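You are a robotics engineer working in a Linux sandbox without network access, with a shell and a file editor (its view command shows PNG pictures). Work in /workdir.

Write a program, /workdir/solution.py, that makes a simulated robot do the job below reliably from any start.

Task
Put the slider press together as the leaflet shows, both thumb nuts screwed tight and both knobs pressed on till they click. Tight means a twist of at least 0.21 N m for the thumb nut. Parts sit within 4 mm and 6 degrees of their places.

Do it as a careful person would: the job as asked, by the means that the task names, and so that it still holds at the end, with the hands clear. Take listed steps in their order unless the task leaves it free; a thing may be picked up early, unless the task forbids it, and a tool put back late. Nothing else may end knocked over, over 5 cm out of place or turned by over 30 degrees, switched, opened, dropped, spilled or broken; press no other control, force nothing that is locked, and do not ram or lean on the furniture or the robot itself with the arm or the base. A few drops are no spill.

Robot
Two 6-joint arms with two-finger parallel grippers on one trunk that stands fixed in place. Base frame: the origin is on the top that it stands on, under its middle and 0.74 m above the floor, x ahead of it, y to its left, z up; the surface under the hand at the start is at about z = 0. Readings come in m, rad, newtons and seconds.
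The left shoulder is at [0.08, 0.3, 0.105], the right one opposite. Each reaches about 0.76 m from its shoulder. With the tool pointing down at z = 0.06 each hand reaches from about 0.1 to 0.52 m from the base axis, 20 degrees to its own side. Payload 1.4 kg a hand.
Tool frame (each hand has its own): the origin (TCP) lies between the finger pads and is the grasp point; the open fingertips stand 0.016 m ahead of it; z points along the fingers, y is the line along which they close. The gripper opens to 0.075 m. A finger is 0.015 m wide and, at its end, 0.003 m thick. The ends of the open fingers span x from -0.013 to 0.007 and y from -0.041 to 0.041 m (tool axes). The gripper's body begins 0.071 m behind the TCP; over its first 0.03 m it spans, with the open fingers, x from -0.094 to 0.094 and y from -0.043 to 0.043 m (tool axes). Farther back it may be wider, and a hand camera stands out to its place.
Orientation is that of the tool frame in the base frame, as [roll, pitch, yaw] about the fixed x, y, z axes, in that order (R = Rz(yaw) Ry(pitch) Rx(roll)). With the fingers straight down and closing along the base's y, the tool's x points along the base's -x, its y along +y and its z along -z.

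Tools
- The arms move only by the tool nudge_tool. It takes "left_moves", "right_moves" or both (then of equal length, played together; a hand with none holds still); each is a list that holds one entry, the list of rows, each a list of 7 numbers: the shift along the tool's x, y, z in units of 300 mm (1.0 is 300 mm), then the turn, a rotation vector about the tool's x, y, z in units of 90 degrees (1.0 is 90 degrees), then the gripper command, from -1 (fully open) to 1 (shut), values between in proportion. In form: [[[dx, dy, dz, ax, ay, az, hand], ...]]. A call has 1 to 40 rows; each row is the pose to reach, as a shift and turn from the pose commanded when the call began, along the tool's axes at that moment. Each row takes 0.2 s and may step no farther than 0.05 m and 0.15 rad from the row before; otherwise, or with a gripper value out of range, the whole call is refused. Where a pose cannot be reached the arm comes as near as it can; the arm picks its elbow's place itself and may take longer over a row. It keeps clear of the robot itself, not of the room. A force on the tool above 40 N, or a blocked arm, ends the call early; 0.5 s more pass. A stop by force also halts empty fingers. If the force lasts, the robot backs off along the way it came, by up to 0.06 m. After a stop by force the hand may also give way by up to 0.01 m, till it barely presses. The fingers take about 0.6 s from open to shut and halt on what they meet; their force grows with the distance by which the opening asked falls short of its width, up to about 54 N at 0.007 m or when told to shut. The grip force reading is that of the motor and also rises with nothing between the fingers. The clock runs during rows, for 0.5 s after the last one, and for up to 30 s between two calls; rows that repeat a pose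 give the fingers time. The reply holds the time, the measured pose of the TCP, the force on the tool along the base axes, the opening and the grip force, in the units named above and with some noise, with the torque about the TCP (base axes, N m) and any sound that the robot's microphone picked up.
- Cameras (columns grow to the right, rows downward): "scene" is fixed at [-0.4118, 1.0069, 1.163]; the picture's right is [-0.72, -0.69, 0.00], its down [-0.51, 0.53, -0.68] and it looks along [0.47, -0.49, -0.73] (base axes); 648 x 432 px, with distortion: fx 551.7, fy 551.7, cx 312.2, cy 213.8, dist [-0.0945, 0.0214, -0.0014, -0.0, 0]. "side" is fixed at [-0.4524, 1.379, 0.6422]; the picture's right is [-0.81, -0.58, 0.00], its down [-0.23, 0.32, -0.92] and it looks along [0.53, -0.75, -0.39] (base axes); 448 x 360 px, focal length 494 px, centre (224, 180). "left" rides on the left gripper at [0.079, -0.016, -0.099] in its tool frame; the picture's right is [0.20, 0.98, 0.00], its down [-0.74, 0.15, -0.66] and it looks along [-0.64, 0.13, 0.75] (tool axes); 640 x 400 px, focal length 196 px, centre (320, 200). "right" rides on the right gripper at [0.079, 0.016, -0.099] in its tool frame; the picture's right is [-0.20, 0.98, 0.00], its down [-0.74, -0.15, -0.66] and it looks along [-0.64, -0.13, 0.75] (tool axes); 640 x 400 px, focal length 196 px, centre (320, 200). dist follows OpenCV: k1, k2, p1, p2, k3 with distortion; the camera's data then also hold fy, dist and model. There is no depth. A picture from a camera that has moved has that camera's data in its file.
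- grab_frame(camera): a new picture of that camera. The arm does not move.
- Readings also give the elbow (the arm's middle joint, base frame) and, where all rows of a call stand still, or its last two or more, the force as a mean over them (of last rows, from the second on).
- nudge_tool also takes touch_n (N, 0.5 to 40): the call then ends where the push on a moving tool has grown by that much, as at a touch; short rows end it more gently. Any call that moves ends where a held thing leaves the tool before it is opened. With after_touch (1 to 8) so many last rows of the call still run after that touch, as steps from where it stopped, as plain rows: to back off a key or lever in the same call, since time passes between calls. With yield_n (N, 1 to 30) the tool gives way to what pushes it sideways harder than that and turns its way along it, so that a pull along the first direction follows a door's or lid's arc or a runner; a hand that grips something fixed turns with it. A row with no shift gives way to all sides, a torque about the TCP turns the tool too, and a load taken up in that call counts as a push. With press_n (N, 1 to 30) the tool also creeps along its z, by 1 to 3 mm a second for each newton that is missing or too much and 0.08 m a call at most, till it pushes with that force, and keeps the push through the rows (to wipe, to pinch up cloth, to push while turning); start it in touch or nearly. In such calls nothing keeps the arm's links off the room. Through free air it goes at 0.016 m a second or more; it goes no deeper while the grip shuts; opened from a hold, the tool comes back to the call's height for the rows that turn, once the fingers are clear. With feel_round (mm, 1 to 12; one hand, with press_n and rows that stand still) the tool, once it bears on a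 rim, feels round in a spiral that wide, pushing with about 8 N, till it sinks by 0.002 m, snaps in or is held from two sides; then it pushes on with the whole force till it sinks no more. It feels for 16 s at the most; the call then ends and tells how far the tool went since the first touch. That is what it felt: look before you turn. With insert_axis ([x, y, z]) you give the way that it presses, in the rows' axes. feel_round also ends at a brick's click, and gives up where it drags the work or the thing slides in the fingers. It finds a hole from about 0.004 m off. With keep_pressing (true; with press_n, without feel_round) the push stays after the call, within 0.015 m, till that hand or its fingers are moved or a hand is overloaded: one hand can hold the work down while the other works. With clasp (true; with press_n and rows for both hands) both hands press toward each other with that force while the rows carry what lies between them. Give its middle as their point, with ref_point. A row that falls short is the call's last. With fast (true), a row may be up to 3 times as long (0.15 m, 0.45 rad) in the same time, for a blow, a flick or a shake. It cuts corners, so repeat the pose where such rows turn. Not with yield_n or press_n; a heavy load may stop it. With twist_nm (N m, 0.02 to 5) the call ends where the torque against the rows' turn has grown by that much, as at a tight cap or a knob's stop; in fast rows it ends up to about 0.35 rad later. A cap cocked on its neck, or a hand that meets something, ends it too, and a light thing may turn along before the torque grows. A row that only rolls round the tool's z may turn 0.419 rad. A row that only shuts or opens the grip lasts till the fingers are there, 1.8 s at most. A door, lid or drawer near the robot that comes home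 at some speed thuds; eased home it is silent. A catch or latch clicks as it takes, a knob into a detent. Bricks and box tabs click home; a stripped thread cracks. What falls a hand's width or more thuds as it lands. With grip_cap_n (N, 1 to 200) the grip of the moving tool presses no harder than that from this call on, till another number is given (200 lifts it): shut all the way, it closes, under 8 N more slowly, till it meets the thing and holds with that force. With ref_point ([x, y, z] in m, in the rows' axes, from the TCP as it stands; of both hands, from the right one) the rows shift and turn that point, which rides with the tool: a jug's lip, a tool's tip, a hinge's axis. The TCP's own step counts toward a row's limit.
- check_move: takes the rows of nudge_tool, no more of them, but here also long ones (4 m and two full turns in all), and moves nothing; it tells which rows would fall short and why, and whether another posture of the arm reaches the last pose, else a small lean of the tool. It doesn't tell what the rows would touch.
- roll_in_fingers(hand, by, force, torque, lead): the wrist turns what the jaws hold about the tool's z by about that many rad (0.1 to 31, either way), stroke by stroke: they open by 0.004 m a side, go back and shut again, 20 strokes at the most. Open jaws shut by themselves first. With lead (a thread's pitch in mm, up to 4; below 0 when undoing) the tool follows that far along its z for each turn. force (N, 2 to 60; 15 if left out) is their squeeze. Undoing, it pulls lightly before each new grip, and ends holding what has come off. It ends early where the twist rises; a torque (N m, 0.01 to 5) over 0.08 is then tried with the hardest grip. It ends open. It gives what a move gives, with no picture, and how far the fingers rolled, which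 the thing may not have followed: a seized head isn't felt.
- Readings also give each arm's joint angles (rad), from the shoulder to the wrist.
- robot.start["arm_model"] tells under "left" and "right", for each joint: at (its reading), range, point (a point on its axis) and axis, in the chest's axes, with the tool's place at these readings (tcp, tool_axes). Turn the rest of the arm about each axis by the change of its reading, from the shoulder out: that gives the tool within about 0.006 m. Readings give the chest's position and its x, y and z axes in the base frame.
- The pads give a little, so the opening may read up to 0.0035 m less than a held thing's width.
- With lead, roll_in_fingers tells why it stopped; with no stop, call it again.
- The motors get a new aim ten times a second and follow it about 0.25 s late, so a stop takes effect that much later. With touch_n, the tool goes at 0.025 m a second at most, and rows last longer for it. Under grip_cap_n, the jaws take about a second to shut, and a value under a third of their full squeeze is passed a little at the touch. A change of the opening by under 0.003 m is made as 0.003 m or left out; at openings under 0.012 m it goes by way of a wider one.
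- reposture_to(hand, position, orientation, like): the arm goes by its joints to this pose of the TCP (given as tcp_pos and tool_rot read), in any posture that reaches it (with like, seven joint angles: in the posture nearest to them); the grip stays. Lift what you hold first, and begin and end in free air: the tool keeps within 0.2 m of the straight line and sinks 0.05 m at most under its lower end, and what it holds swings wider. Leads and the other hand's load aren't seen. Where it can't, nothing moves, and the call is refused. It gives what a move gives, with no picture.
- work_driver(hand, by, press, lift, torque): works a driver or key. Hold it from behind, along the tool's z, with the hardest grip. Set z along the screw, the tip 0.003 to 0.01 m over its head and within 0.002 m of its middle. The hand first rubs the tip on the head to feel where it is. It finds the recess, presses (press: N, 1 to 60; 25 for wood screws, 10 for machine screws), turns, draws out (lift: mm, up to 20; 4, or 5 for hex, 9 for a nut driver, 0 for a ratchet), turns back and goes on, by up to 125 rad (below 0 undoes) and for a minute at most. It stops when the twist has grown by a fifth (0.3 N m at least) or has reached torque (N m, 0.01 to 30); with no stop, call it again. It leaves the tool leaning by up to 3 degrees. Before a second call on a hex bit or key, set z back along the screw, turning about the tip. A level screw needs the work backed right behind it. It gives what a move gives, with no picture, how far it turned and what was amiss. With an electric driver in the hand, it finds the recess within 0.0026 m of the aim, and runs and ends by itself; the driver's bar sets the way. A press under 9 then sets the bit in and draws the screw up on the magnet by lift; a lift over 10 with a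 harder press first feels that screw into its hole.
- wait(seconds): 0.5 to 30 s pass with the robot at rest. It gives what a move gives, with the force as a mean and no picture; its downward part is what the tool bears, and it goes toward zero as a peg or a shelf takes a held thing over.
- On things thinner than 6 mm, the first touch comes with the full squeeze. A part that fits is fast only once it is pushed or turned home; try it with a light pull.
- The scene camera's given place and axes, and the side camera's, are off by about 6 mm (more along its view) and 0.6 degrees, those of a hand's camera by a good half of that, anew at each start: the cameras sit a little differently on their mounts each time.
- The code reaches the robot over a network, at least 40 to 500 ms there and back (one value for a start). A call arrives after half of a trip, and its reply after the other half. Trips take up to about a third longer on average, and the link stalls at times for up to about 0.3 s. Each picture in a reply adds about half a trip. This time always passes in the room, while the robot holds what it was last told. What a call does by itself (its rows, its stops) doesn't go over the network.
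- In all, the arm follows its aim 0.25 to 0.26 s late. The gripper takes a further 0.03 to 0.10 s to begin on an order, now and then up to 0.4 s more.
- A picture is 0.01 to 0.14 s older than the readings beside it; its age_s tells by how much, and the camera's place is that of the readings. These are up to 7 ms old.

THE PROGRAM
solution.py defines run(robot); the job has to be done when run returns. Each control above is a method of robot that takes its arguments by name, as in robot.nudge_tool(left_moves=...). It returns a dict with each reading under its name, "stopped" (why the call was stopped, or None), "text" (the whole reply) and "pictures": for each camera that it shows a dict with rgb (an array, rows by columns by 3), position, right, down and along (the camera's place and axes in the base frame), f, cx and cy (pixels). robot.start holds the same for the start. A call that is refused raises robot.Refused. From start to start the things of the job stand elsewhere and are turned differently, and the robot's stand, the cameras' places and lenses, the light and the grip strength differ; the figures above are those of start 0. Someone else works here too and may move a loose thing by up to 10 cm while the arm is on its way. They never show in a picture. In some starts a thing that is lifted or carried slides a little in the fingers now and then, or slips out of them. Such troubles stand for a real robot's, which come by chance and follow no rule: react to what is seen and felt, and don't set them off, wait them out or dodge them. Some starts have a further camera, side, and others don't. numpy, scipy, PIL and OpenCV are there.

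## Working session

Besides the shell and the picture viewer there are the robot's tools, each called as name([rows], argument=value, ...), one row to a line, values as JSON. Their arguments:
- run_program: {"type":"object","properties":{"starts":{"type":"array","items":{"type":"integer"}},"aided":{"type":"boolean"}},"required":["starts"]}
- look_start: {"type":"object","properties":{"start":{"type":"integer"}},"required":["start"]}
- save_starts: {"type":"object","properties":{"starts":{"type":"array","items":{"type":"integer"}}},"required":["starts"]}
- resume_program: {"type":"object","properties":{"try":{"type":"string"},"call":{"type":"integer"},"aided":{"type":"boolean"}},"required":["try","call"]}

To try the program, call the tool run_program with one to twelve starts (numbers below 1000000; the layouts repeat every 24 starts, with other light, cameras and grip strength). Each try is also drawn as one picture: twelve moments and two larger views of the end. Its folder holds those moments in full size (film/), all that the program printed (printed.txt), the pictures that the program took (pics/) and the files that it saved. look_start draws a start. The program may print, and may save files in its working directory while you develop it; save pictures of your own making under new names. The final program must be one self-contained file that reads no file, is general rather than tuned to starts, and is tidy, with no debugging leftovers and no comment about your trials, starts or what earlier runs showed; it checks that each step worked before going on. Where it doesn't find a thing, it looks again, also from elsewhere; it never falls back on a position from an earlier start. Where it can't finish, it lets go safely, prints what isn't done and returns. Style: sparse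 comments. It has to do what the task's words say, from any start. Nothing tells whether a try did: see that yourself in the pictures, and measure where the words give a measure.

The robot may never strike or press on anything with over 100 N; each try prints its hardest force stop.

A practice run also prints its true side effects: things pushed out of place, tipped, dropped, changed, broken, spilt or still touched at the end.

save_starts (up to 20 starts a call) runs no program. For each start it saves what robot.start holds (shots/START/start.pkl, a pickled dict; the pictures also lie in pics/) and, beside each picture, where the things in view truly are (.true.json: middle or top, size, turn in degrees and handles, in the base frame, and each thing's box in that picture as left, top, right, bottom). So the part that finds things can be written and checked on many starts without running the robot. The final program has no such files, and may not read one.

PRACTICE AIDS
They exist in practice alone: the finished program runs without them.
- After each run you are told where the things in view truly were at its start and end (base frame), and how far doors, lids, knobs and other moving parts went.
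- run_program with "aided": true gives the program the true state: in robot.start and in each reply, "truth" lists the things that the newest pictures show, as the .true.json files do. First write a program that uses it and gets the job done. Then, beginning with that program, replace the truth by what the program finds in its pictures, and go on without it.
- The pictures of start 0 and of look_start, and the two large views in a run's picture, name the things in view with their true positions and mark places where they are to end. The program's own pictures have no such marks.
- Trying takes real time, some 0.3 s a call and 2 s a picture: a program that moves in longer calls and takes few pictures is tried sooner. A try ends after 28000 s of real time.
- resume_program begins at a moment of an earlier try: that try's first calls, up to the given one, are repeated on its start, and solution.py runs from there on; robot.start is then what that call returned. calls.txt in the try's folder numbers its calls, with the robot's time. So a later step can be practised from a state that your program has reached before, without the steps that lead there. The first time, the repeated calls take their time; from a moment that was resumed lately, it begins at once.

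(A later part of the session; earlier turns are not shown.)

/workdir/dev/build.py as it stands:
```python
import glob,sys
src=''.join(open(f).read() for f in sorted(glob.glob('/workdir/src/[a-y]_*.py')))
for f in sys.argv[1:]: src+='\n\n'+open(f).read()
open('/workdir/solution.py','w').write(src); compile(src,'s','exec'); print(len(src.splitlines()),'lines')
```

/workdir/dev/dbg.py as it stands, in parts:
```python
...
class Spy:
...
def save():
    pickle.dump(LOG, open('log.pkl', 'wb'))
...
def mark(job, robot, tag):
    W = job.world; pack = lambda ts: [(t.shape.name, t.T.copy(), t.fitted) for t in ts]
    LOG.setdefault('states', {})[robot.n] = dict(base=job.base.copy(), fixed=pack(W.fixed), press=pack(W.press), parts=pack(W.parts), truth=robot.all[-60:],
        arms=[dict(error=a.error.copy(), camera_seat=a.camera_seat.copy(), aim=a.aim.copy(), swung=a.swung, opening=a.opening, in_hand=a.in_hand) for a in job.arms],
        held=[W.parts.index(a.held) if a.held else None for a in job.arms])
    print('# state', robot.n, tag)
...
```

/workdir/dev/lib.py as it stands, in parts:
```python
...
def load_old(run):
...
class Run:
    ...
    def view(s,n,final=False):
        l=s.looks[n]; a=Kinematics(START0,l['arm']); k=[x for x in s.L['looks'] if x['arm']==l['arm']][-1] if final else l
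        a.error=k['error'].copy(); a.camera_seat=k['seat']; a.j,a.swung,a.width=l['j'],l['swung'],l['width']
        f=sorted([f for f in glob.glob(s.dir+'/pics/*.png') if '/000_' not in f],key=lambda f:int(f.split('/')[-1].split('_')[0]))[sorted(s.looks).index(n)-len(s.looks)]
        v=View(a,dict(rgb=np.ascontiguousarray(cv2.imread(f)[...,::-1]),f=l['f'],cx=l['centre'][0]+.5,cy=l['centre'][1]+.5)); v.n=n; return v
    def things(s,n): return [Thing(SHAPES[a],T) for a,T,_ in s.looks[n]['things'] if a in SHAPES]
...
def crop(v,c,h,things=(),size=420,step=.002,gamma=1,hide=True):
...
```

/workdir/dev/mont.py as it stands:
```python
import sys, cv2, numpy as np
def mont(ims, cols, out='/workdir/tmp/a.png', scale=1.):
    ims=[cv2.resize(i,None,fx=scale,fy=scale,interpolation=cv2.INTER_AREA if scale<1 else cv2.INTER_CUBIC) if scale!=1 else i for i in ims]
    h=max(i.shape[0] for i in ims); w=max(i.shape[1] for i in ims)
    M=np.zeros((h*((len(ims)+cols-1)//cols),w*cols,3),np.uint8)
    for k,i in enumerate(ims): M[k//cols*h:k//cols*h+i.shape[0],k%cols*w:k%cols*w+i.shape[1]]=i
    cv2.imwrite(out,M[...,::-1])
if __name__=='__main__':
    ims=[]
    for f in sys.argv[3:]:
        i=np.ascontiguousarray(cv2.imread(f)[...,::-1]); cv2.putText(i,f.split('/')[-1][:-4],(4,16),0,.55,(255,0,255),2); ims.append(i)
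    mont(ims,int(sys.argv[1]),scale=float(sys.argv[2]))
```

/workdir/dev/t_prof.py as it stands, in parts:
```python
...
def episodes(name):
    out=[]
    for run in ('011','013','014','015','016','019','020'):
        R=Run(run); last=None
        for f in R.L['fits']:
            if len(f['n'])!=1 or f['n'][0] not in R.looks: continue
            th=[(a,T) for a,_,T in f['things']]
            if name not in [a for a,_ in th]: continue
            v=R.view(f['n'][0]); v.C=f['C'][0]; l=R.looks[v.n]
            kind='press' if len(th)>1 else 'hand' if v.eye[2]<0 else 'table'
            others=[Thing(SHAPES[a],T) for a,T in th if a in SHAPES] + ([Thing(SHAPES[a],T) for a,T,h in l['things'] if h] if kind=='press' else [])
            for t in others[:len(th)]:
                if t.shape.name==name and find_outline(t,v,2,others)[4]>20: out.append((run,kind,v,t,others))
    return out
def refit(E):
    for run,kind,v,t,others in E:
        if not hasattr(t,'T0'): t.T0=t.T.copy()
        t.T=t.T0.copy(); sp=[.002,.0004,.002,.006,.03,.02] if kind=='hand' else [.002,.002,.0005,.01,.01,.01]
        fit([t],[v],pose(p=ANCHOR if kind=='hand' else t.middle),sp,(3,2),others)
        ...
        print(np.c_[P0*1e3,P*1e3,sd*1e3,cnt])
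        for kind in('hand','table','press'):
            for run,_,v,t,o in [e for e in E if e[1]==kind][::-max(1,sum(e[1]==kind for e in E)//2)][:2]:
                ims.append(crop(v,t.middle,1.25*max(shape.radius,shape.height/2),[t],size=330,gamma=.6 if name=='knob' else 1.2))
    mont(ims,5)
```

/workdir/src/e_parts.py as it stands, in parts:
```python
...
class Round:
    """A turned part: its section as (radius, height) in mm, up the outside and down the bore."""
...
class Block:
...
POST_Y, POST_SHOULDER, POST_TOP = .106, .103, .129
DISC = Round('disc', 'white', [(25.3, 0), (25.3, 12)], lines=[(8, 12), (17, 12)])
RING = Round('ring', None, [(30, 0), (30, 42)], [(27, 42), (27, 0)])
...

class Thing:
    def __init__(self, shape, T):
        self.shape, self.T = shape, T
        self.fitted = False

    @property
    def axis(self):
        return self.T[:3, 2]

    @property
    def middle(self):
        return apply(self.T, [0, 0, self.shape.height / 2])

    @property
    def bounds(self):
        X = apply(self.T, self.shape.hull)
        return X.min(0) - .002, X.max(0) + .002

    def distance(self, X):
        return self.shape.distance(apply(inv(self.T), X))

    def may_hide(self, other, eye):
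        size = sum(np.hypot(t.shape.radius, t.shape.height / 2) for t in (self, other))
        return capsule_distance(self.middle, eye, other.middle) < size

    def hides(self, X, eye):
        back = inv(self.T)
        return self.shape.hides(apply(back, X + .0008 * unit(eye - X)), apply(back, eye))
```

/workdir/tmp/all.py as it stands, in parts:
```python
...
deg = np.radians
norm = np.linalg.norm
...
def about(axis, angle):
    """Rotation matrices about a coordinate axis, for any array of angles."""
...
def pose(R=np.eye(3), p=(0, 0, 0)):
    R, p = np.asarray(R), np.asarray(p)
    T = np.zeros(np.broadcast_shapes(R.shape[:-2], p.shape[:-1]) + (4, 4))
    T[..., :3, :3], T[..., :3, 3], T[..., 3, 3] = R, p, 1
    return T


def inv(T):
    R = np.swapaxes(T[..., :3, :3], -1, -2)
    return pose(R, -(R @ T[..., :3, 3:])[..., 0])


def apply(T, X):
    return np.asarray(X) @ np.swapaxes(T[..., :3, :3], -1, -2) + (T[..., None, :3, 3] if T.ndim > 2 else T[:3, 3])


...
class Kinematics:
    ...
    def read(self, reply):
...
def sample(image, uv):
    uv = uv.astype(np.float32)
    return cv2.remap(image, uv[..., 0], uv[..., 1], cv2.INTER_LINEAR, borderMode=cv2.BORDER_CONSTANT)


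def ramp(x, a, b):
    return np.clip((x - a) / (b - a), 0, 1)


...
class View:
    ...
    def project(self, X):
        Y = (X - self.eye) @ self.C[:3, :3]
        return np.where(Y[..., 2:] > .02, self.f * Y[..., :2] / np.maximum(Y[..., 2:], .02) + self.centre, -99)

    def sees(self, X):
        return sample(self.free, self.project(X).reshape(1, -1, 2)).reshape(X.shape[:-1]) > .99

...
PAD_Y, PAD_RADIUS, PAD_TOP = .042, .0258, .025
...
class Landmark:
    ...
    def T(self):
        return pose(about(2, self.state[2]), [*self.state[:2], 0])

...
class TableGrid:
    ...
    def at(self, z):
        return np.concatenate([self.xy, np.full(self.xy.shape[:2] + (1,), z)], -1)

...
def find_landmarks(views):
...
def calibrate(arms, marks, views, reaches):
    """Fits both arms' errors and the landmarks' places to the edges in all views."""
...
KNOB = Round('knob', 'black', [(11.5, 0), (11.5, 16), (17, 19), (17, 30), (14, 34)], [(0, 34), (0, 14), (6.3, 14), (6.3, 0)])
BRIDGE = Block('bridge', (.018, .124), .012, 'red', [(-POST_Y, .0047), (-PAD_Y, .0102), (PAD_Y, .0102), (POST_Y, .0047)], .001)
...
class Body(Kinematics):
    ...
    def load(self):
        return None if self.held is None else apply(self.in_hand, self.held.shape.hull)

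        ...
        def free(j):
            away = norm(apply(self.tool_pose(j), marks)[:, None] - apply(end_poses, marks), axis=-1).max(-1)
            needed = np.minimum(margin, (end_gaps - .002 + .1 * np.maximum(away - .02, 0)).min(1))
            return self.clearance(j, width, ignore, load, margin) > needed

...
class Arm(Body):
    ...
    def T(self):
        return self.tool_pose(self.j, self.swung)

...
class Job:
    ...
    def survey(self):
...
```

View /workdir/tmp/a.png

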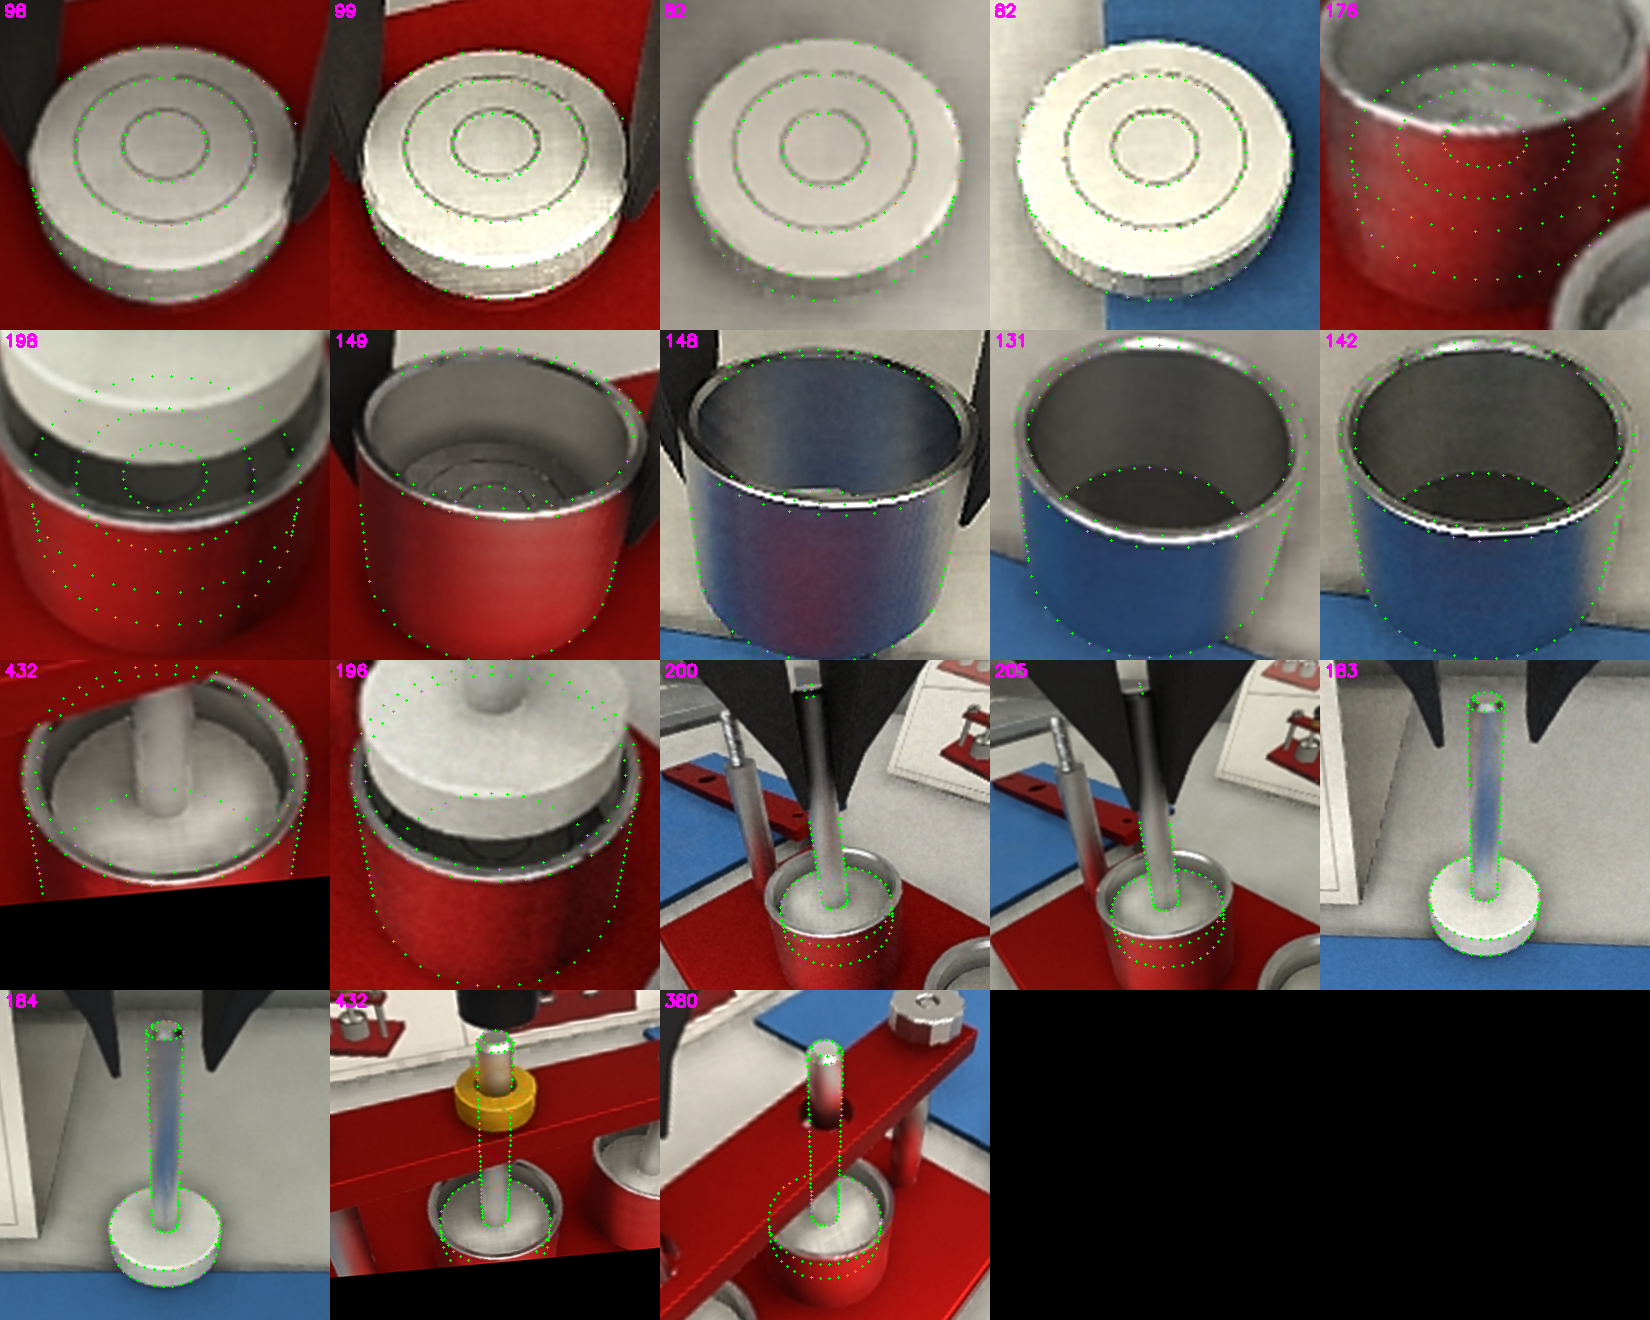

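```bash
cd /workdir/dev; python3 - <<'E'
s=open('t_prof.py').read()
s=s.replace("t.T=t.T0.copy();","t.T=t.T0.copy() @ pose(p=[0,0,-.0005*(t.shape is KNOB)]);").replace("for kind in('hand','table','press'):","for kind in('hand','table','press') if name not in('post','pad') else ('press',):")
s=s.replace("[::-max(1,sum(e[1]==kind for e in E)//2)][:2]","[::-max(1,sum(e[1]==kind for e in E)//3)][:3]").replace("crop(v,t.middle,1.25*max(shape.radius,shape.height/2)","crop(v,*((apply(t.T,[0,0,.115]),.022) if name=='post' else (apply(t.T,[0,0,.025]),.032) if name=='pad' else (t.middle,1.35*max(shape.radius,shape.height/2)))")
s=s.replace("if t.shape.name==name and find","if t.shape.name==name and not (kind=='press' and name in ('bush','thumb nut','knob')) and find")
open('t_prof.py','w').write(s)
E
time python3 t_prof.py 'thumb nut' bush knob post pad
```

```text
thumb nut 3 [2, 1, 0]
  agree 0.566
  agree 0.571
  agree 0.578
[[14.5   0.   14.38 -0.    0.53  0.   31.83]
 [14.5  15.   14.76 15.    0.43  0.   84.17]
 [ 4.5  15.    4.39 15.    0.38  0.   38.  ]
 [ 4.5   0.    4.5   0.    0.7   0.    0.  ]]
bush 5 [4, 1, 0]
  agree 0.617
  agree 0.643
  agree 0.661
[[  9.5    0.     9.24   0.     0.44   0.    63.  ]
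 [  9.5   11.     9.5   11.     0.7    0.7    0.  ]
 [ 13.7   11.    13.46  11.36   0.42   0.57  77.  ]
 [ 13.7   22.    13.64  22.     0.34   0.   114.  ]
 [  6.8   22.     6.64  22.     0.33   0.    97.  ]
 [  6.8    0.     6.8    0.     0.7    0.     0.  ]]
knob 7 [5, 2, 0]
  agree 0.578
  agree 0.609
  agree 0.628
[[ 11.5    0.    11.56   0.     0.34   0.   147.05]
 [ 11.5   16.    11.9   16.55   0.52   0.47  45.95]
 [ 17.    19.    16.77  18.97   0.41   0.43 112.  ]
 [ 17.    30.    16.85  29.6    0.37   0.41  81.  ]
 [ 14.    34.    14.17  34.     0.34   0.   199.  ]
 [  0.    34.     0.    34.     0.     0.     0.  ]
 [  0.    14.     0.    14.     0.     0.7    0.  ]
 [  6.3   14.     6.3   14.     0.7    0.7    0.  ]
 [  6.3    0.     6.3    0.     0.7    0.     0.  ]]
post 53 [0, 0, 53]
  agree 0.655
  agree 0.675
  agree 0.686
[[   8.     19.      8.     19.      0.09    0.   1331.68]
 [   8.    103.      8.01  102.95    0.06    0.14 1573.32]
 [   4.    103.      3.76  103.19    0.1     0.2   497.01]
 [   4.    127.7     3.92  127.37    0.08    0.11  569.99]
 [   2.7   129.      2.92  129.      0.12    0.    350.  ]
 [   0.    129.      0.    129.      0.      0.      0.  ]
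 [   0.     19.      0.     19.      0.      0.      0.  ]]
pad 24 [0, 0, 24]
  agree 0.608
  agree 0.673
  agree 0.698
[[ 25.8   19.    25.21  19.     0.32   0.   224.  ]
 [ 25.8   25.    25.83  24.62   0.24   0.45 379.  ]
 [  3.    25.     3.25  24.96   0.47   0.61  28.  ]
 [  3.    30.     3.03  30.     0.47   0.    39.  ]
 [  0.    30.     0.    30.     0.     0.     0.  ]
 [  0.    19.     0.    19.     0.     0.     0.  ]]
real	0m4.132s
user	0m4.271s
sys	0m0.072s
```

View /workdir/tmp/a.png

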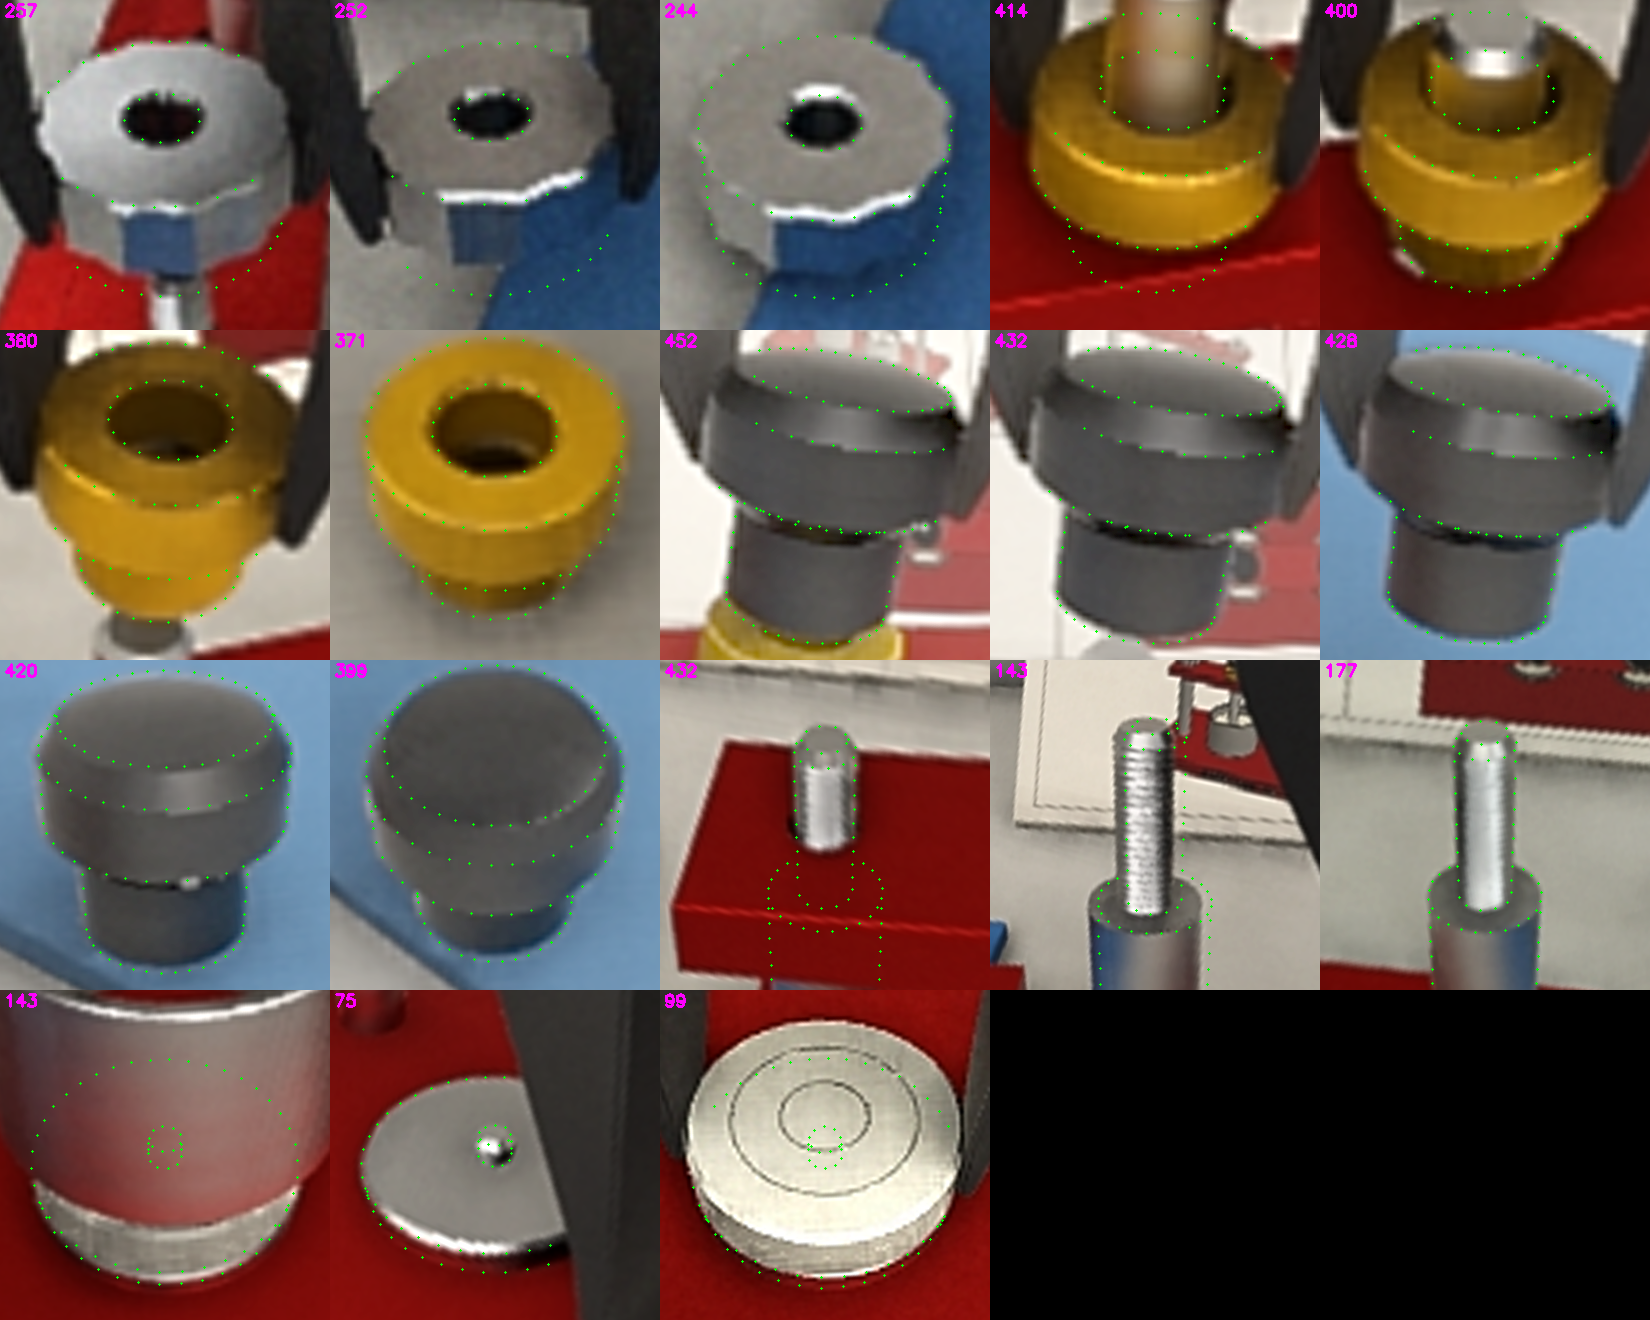

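```bash
cd /workdir; cat > tmp/v.py <<'E'
import sys; sys.path.insert(0,'/workdir/dev')
from lib import *
ims=[]
for run in('005_start17','007_start20'):
    D,arms,views=load_old(run); marks=find_landmarks(views); calibrate(arms,marks,views,(30,20,12,6,3,3))
    tr=list({tuple(t['centre']):t for l in D['log'] for t in l['truth']}.values())
    B=[t for t in tr if t['name']=='press base'][0]; G=marks[0].T@inv(pose(about(2,deg(B['yaw']+90)),[*B['centre'][:2],0]))
    for t in tr:
        if t['name']=='thumb nut' and t['tilt']:
            c=apply(G,t['centre']); print(t)
            for v in sorted([v for v in views if v.sees(c[None])[0]],key=lambda v:norm(v.eye-c))[:4]: ims.append(crop(v,c,.028,size=380))
for run,ns in(('020',(432,449,455)),('016',None)):
    R=Run(run)
    for n in ns or sorted(R.looks)[-1:]:
        v=R.view(n); base=[t for t in R.things(n) if t.shape is BRIDGE][0].T
        c=max([apply(base,[0,y,.02]) for y in(-.106,.106)],key=lambda c:-c[1]); ims.append(crop(v,c,.028,size=380))
mont(ims,4)
E
python3 tmp/v.py
```

```text
seat [1.47 1.03 0.74]
seat [ 2.55 -1.92 -1.91]
{'name': 'thumb nut', 'centre': [0.362, -0.172, 0.012], 'size': [0.03, 0.03, 0.015], 'yaw': 45.0, 'tilt': 44, 'foot_top_z': [-0.008, 0.032]}
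seat [ 1.03 -0.47 -2.57]
seat [-1.08  4.34 -4.38]
{'name': 'thumb nut', 'centre': [0.488, -0.382, 0.013], 'size': [0.03, 0.03, 0.015], 'yaw': 83.0, 'tilt': 46, 'foot_top_z': [-0.006, 0.031]}
```

View /workdir/tmp/a.png

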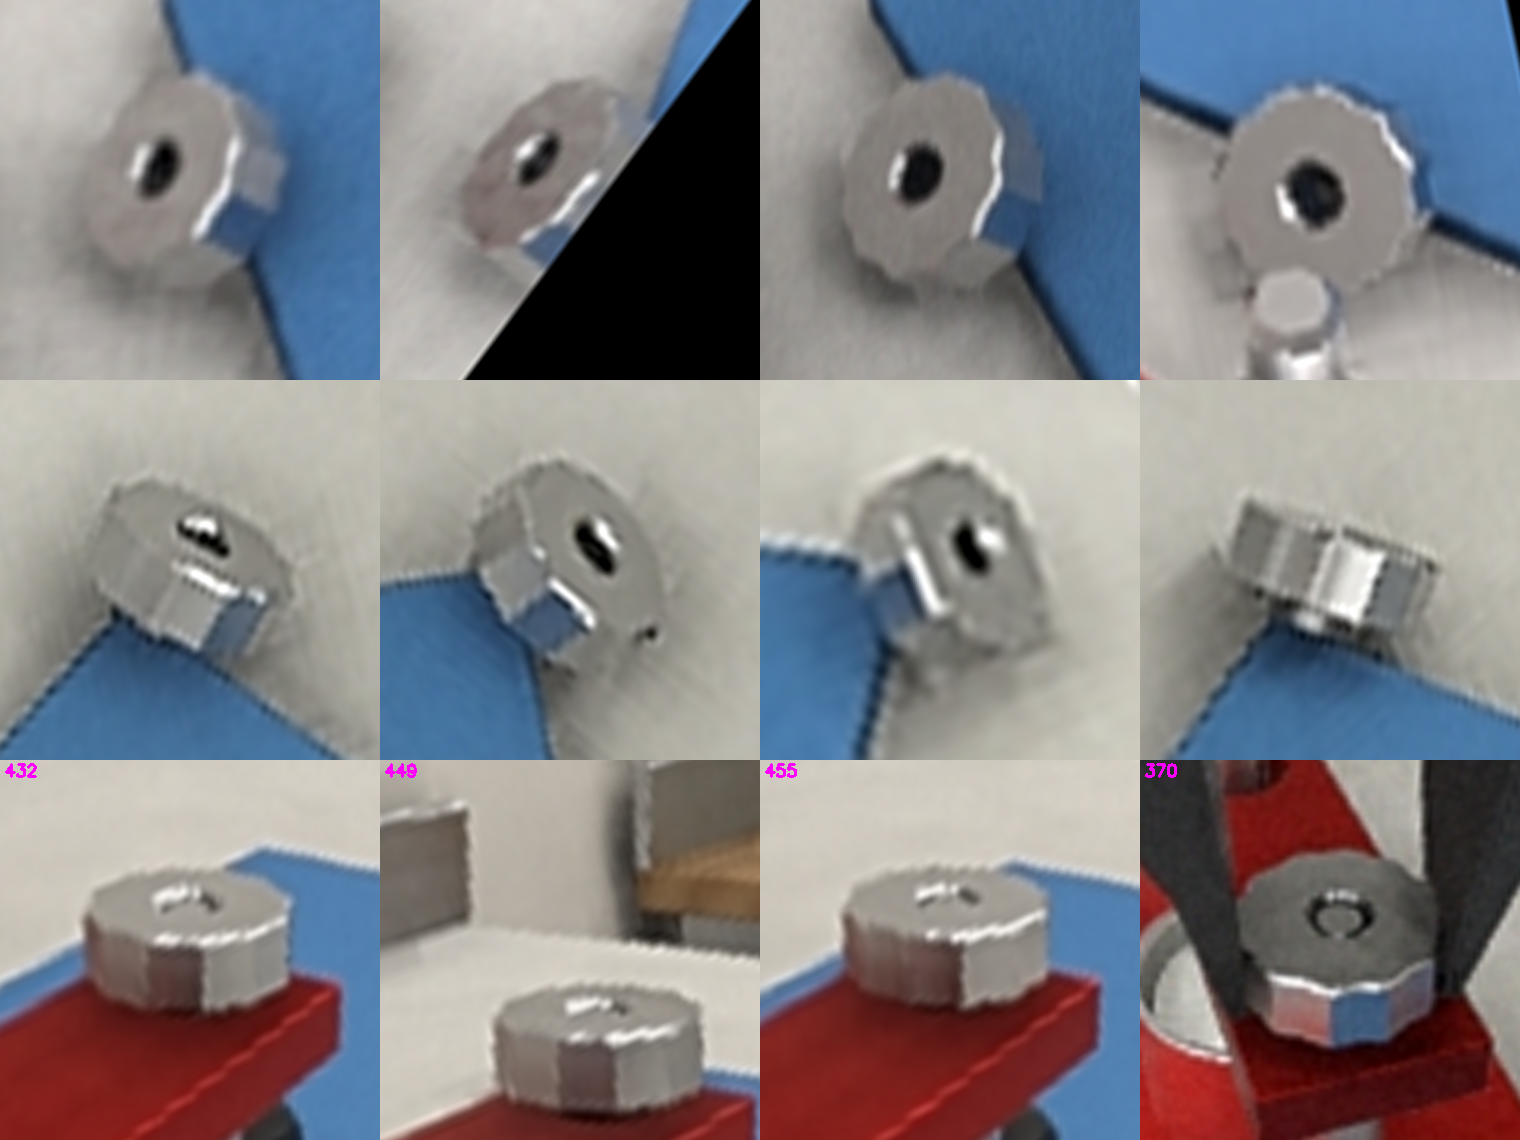

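```bash
cd /workdir; python3 - <<'E'
s=open('src/e_parts.py').read()
a=s.index("DISC = Round"); b=s.index("class Thing")
s=s[:a]+'''DISC = Round('disc', 'white', [(25.5, 0), (25.5, 12)], [(0, 12), (0, 6), (3.6, 6), (3.6, 0)], [(8, 12), (16.9, 12)])
RING = Round('ring', None, [(30, 0), (30, 42)], [(27.1, 42), (27.1, 0)])
PLUNGER = Round('plunger', 'white', [(25.6, 0), (25.6, 12), (6, 12), (6, 104.3), (4.4, 106)])
NUT = Round('thumb nut', None, [(8, 0), (8, 4.5), (14.6, 4.5), (14.6, 15)], [(4.4, 15), (4.4, 0)])
BUSH = Round('bush', 'yellow', [(9.3, 0), (9.3, 11.2), (13.6, 11.2), (13.6, 22)], [(6.7, 22), (6.7, 0)])
KNOB = Round('knob', 'black', [(11.6, 0), (11.6, 16.5), (16.9, 19), (16.9, 29.6), (14.2, 34)],
             [(0, 34), (0, 14), (6.5, 14), (6.5, 0)])
BRIDGE = Block('bridge', (.018, .124), .012, 'red',
               [(-POST_Y, .0047), (-PAD_Y, .0102), (PAD_Y, .0102), (POST_Y, .0047)], .001)
POST = Round('post', None, [(8, 19), (8, 103), (3.9, 103), (3.9, 127.5), (2.9, 129)])
PAD = Round('pad', None, [(25.7, 19), (25.7, 25), (3, 25), (3, 29)])


'''+s[b:]
open('src/e_parts.py','w').write(s)
E
cat >> dev/lib.py <<'E'
TRUE = {'forming disc': DISC, 'forming ring': RING, 'plunger': PLUNGER, 'thumb nut': NUT, 'guide bush': BUSH, 'press knob': KNOB, 'press bridge': BRIDGE}
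def survey_data(run):
    """arms, marks, views, truth (in my frame) of a run's first survey"""
    d=glob.glob(f'/workdir/runs/{run}*')[0]; D=pickle.load(open(d+'/log.pkl','rb'))
    if 'log' in D:
        D,arms,views=load_old(d.split('/')[-1]); tr=[t for l in D['log'] for t in l['truth']]
        marks=find_landmarks(views); calibrate(arms,marks,views,(30,20,12,6,3,3))
    else:
        R=Run(run); ns=sorted(R.looks)[:26]; views=[R.view(n,True) for n in ns]; arms=[views[0].arm,views[-1].arm]
        for v in views: v.arm=arms[v.arm.name=='right']
        tr=[t for n in ns for t in R.looks[n]['truth']]
        marks=find_landmarks(views); calibrate(arms,marks,views,(20,12,6,3,3))
    tr=list({(t['name'],*np.round(t['centre'],2)):t for t in tr}.values())
    B=[t for t in tr if t['name']=='press base'][0]; G=marks[0].T@inv(pose(about(2,deg(B['yaw']+90)),[*B['centre'][:2],0]))
    for t in tr: t['c']=apply(G,t['centre'])
    return arms,marks,views,tr
def cached(run):
    f=f'/workdir/tmp/sv_{run}.pkl'
    if not os.path.exists(f):
        x=survey_data(run)
        for v in x[2]: v.maps={}; v.rgb=None; v.free=v.free.astype(np.uint8)
        pickle.dump(x,open(f,'wb'))
    x=pickle.load(open(f,'rb'))
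    for v in x[2]: v.rgb=cv2.GaussianBlur(v.raw.astype(np.float32),(0,0),.7); v.free=v.free.astype(np.float32)
    return x
E
cat > tmp/v.py <<'E'
import sys; sys.path.insert(0,'/workdir/dev')
from lib import *
def busy(views):
    grid=TableGrid(.003); X=grid.at(.012); total=weight=0
    for view in views:
        uv=view.project(X); flat=sample(view.rgb,uv); free=cv2.erode(sample(view.free,uv),np.ones((5,5)))>.99
        gx,gy=(cv2.Sobel(flat,-1,*d)/8 for d in((1,0),(0,1)))
        a,b,c=(gx*gx).sum(-1),(gx*gy).sum(-1),(gy*gy).sum(-1); s=free/(a+c+8.**2)
        a,b,c,share=(cv2.GaussianBlur(np.float32(t),(0,0),3.3) for t in(a*s,b*s,c*s,free))
        least=((a+c)/2-np.hypot((a-c)/2,b))/np.maximum(share,.1)
        w=ramp(share,.5,.9)*ramp(norm(X-view.eye,axis=-1),.6,.25)**2
        total,weight=total+w*np.log(least+.005),weight+w
    return np.exp((total+.1*np.log(.005))/(weight+.1)),grid
ims=[]
for run in('005_start17','007_start20','011','014'):
    arms,marks,views,tr=cached(run); t0=time.time(); m,grid=busy(views); print(run,len(views),time.time()-t0)
    im=cv2.cvtColor(np.uint8(np.clip(m/.2,0,1)**.7*255),cv2.COLOR_GRAY2RGB); im=cv2.resize(im,None,fx=1.5,fy=1.5); vals=[]
    for t in tr:
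        i,j=(t['c'][:2]-grid.xy[0,0])/grid.step
        if t['name'] in TRUE: cv2.circle(im,(int(j*1.5),int(i*1.5)),18,(0,255,0),1); vals.append((t['name'][-4:],round(float(m[int(i)-4:int(i)+5,int(j)-4:int(j)+5].max()),2)))
    print(vals); ims.append(im[::-1,::-1])
mont(ims,2)
E
python3 tmp/v.py
```

```text
seat [1.47 1.03 0.74]
seat [ 2.55 -1.92 -1.91]
005_start17 56 1.3446776866912842
[('idge', 0.12), ('disc', 0.08), ('ring', 0.13), ('nger', 0.29), ('bush', 0.22), ('disc', 0.18), ('ring', 0.03), ('nger', 0.2), ('bush', 0.43), (' nut', 0.32), ('knob', 0.29), (' nut', 0.22), ('knob', 0.03)]
seat [ 1.03 -0.47 -2.57]
seat [-1.08  4.34 -4.38]
007_start20 26 0.603471040725708
[('idge', 0.05), ('disc', 0.18), ('ring', 0.21), ('nger', 0.3), ('bush', 0.34), ('disc', 0.15), ('ring', 0.18), ('nger', 0.27), ('bush', 0.29), (' nut', 0.31), ('knob', 0.25), (' nut', 0.35), ('knob', 0.19)]
011 26 0.6019318103790283
[('idge', 0.06), ('disc', 0.16), ('ring', 0.21), ('nger', 0.29), ('bush', 0.35), ('disc', 0.16), ('ring', 0.17), ('nger', 0.29), ('bush', 0.37), (' nut', 0.28), ('knob', 0.26), (' nut', 0.32), ('knob', 0.27)]
014 26 0.6248061656951904
[('idge', 0.05), ('disc', 0.15), ('ring', 0.21), ('nger', 0.27), ('bush', 0.34), ('disc', 0.14), ('ring', 0.17), ('nger', 0.28), ('bush', 0.38), (' nut', 0.29), ('knob', 0.25), (' nut', 0.32), ('knob', 0.28)]
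```

View /workdir/tmp/a.png

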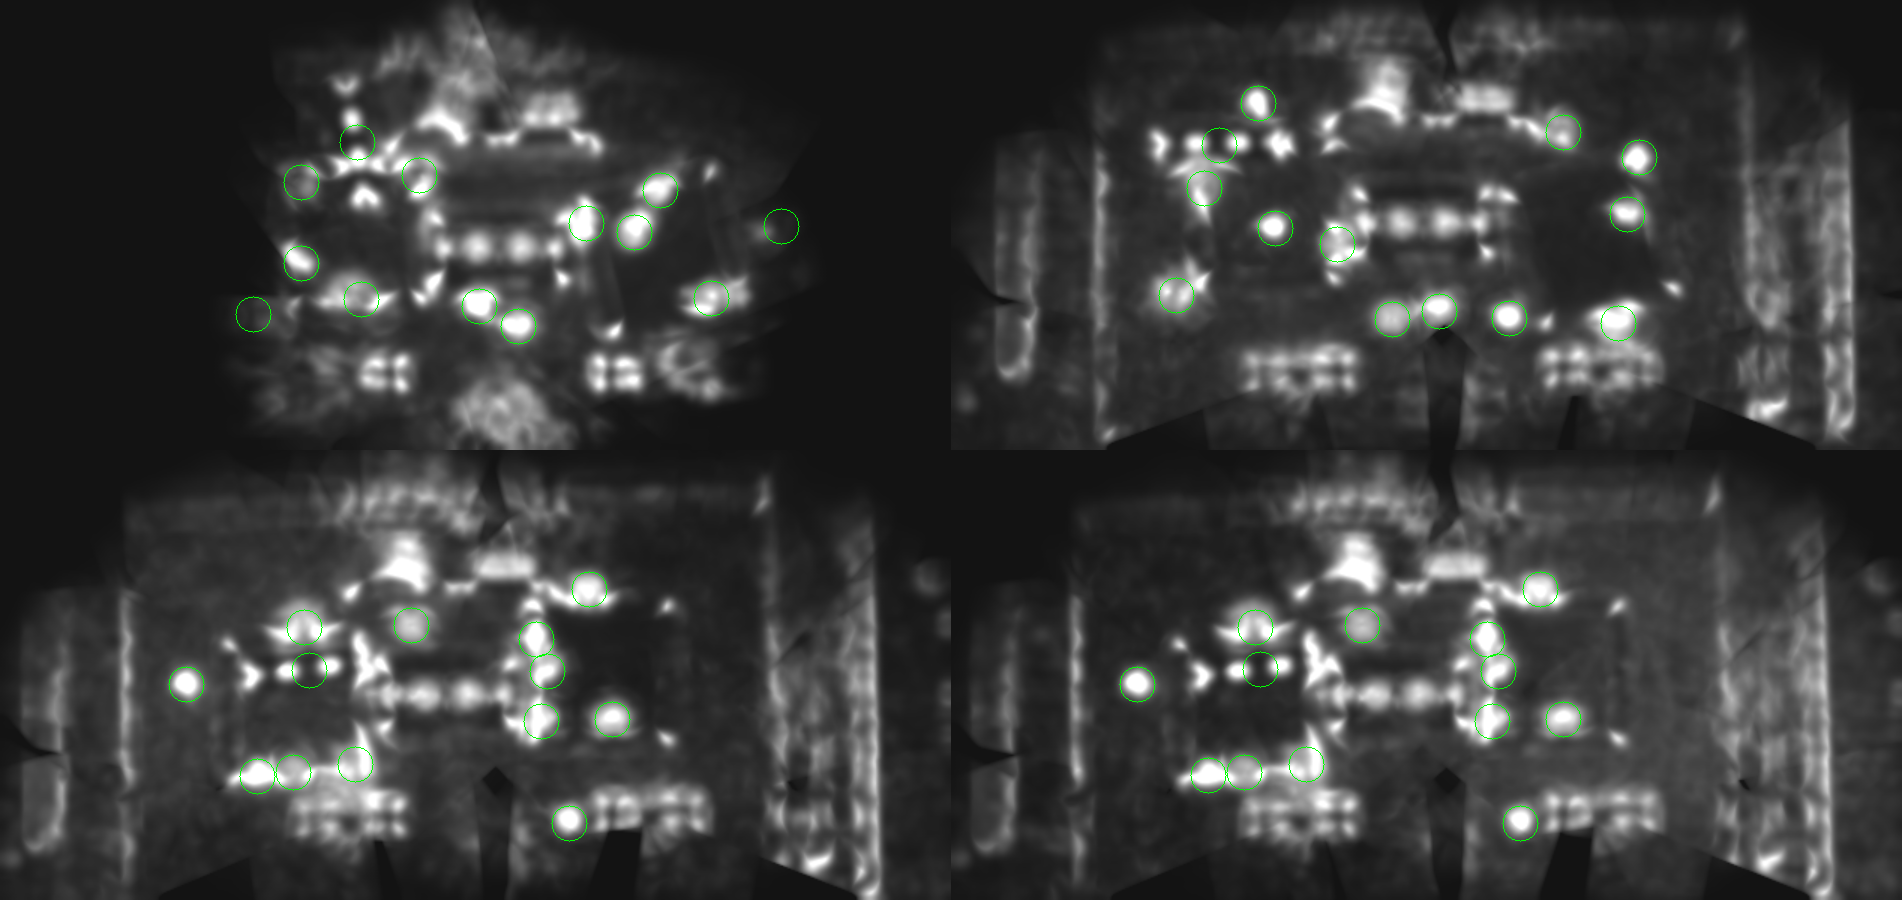

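```bash
cd /workdir; cat > dev/e13.py <<'E'
def run(robot):
    robot = Spy(robot); job = Job(robot)
    try: job.survey(); mark(job, robot, 'survey')
    except Exception: traceback.print_exc(file=__import__('sys').stdout)
    save()
E
python3 dev/build.py dev/dbg.py dev/e13.py
```

```text
1231 lines
```

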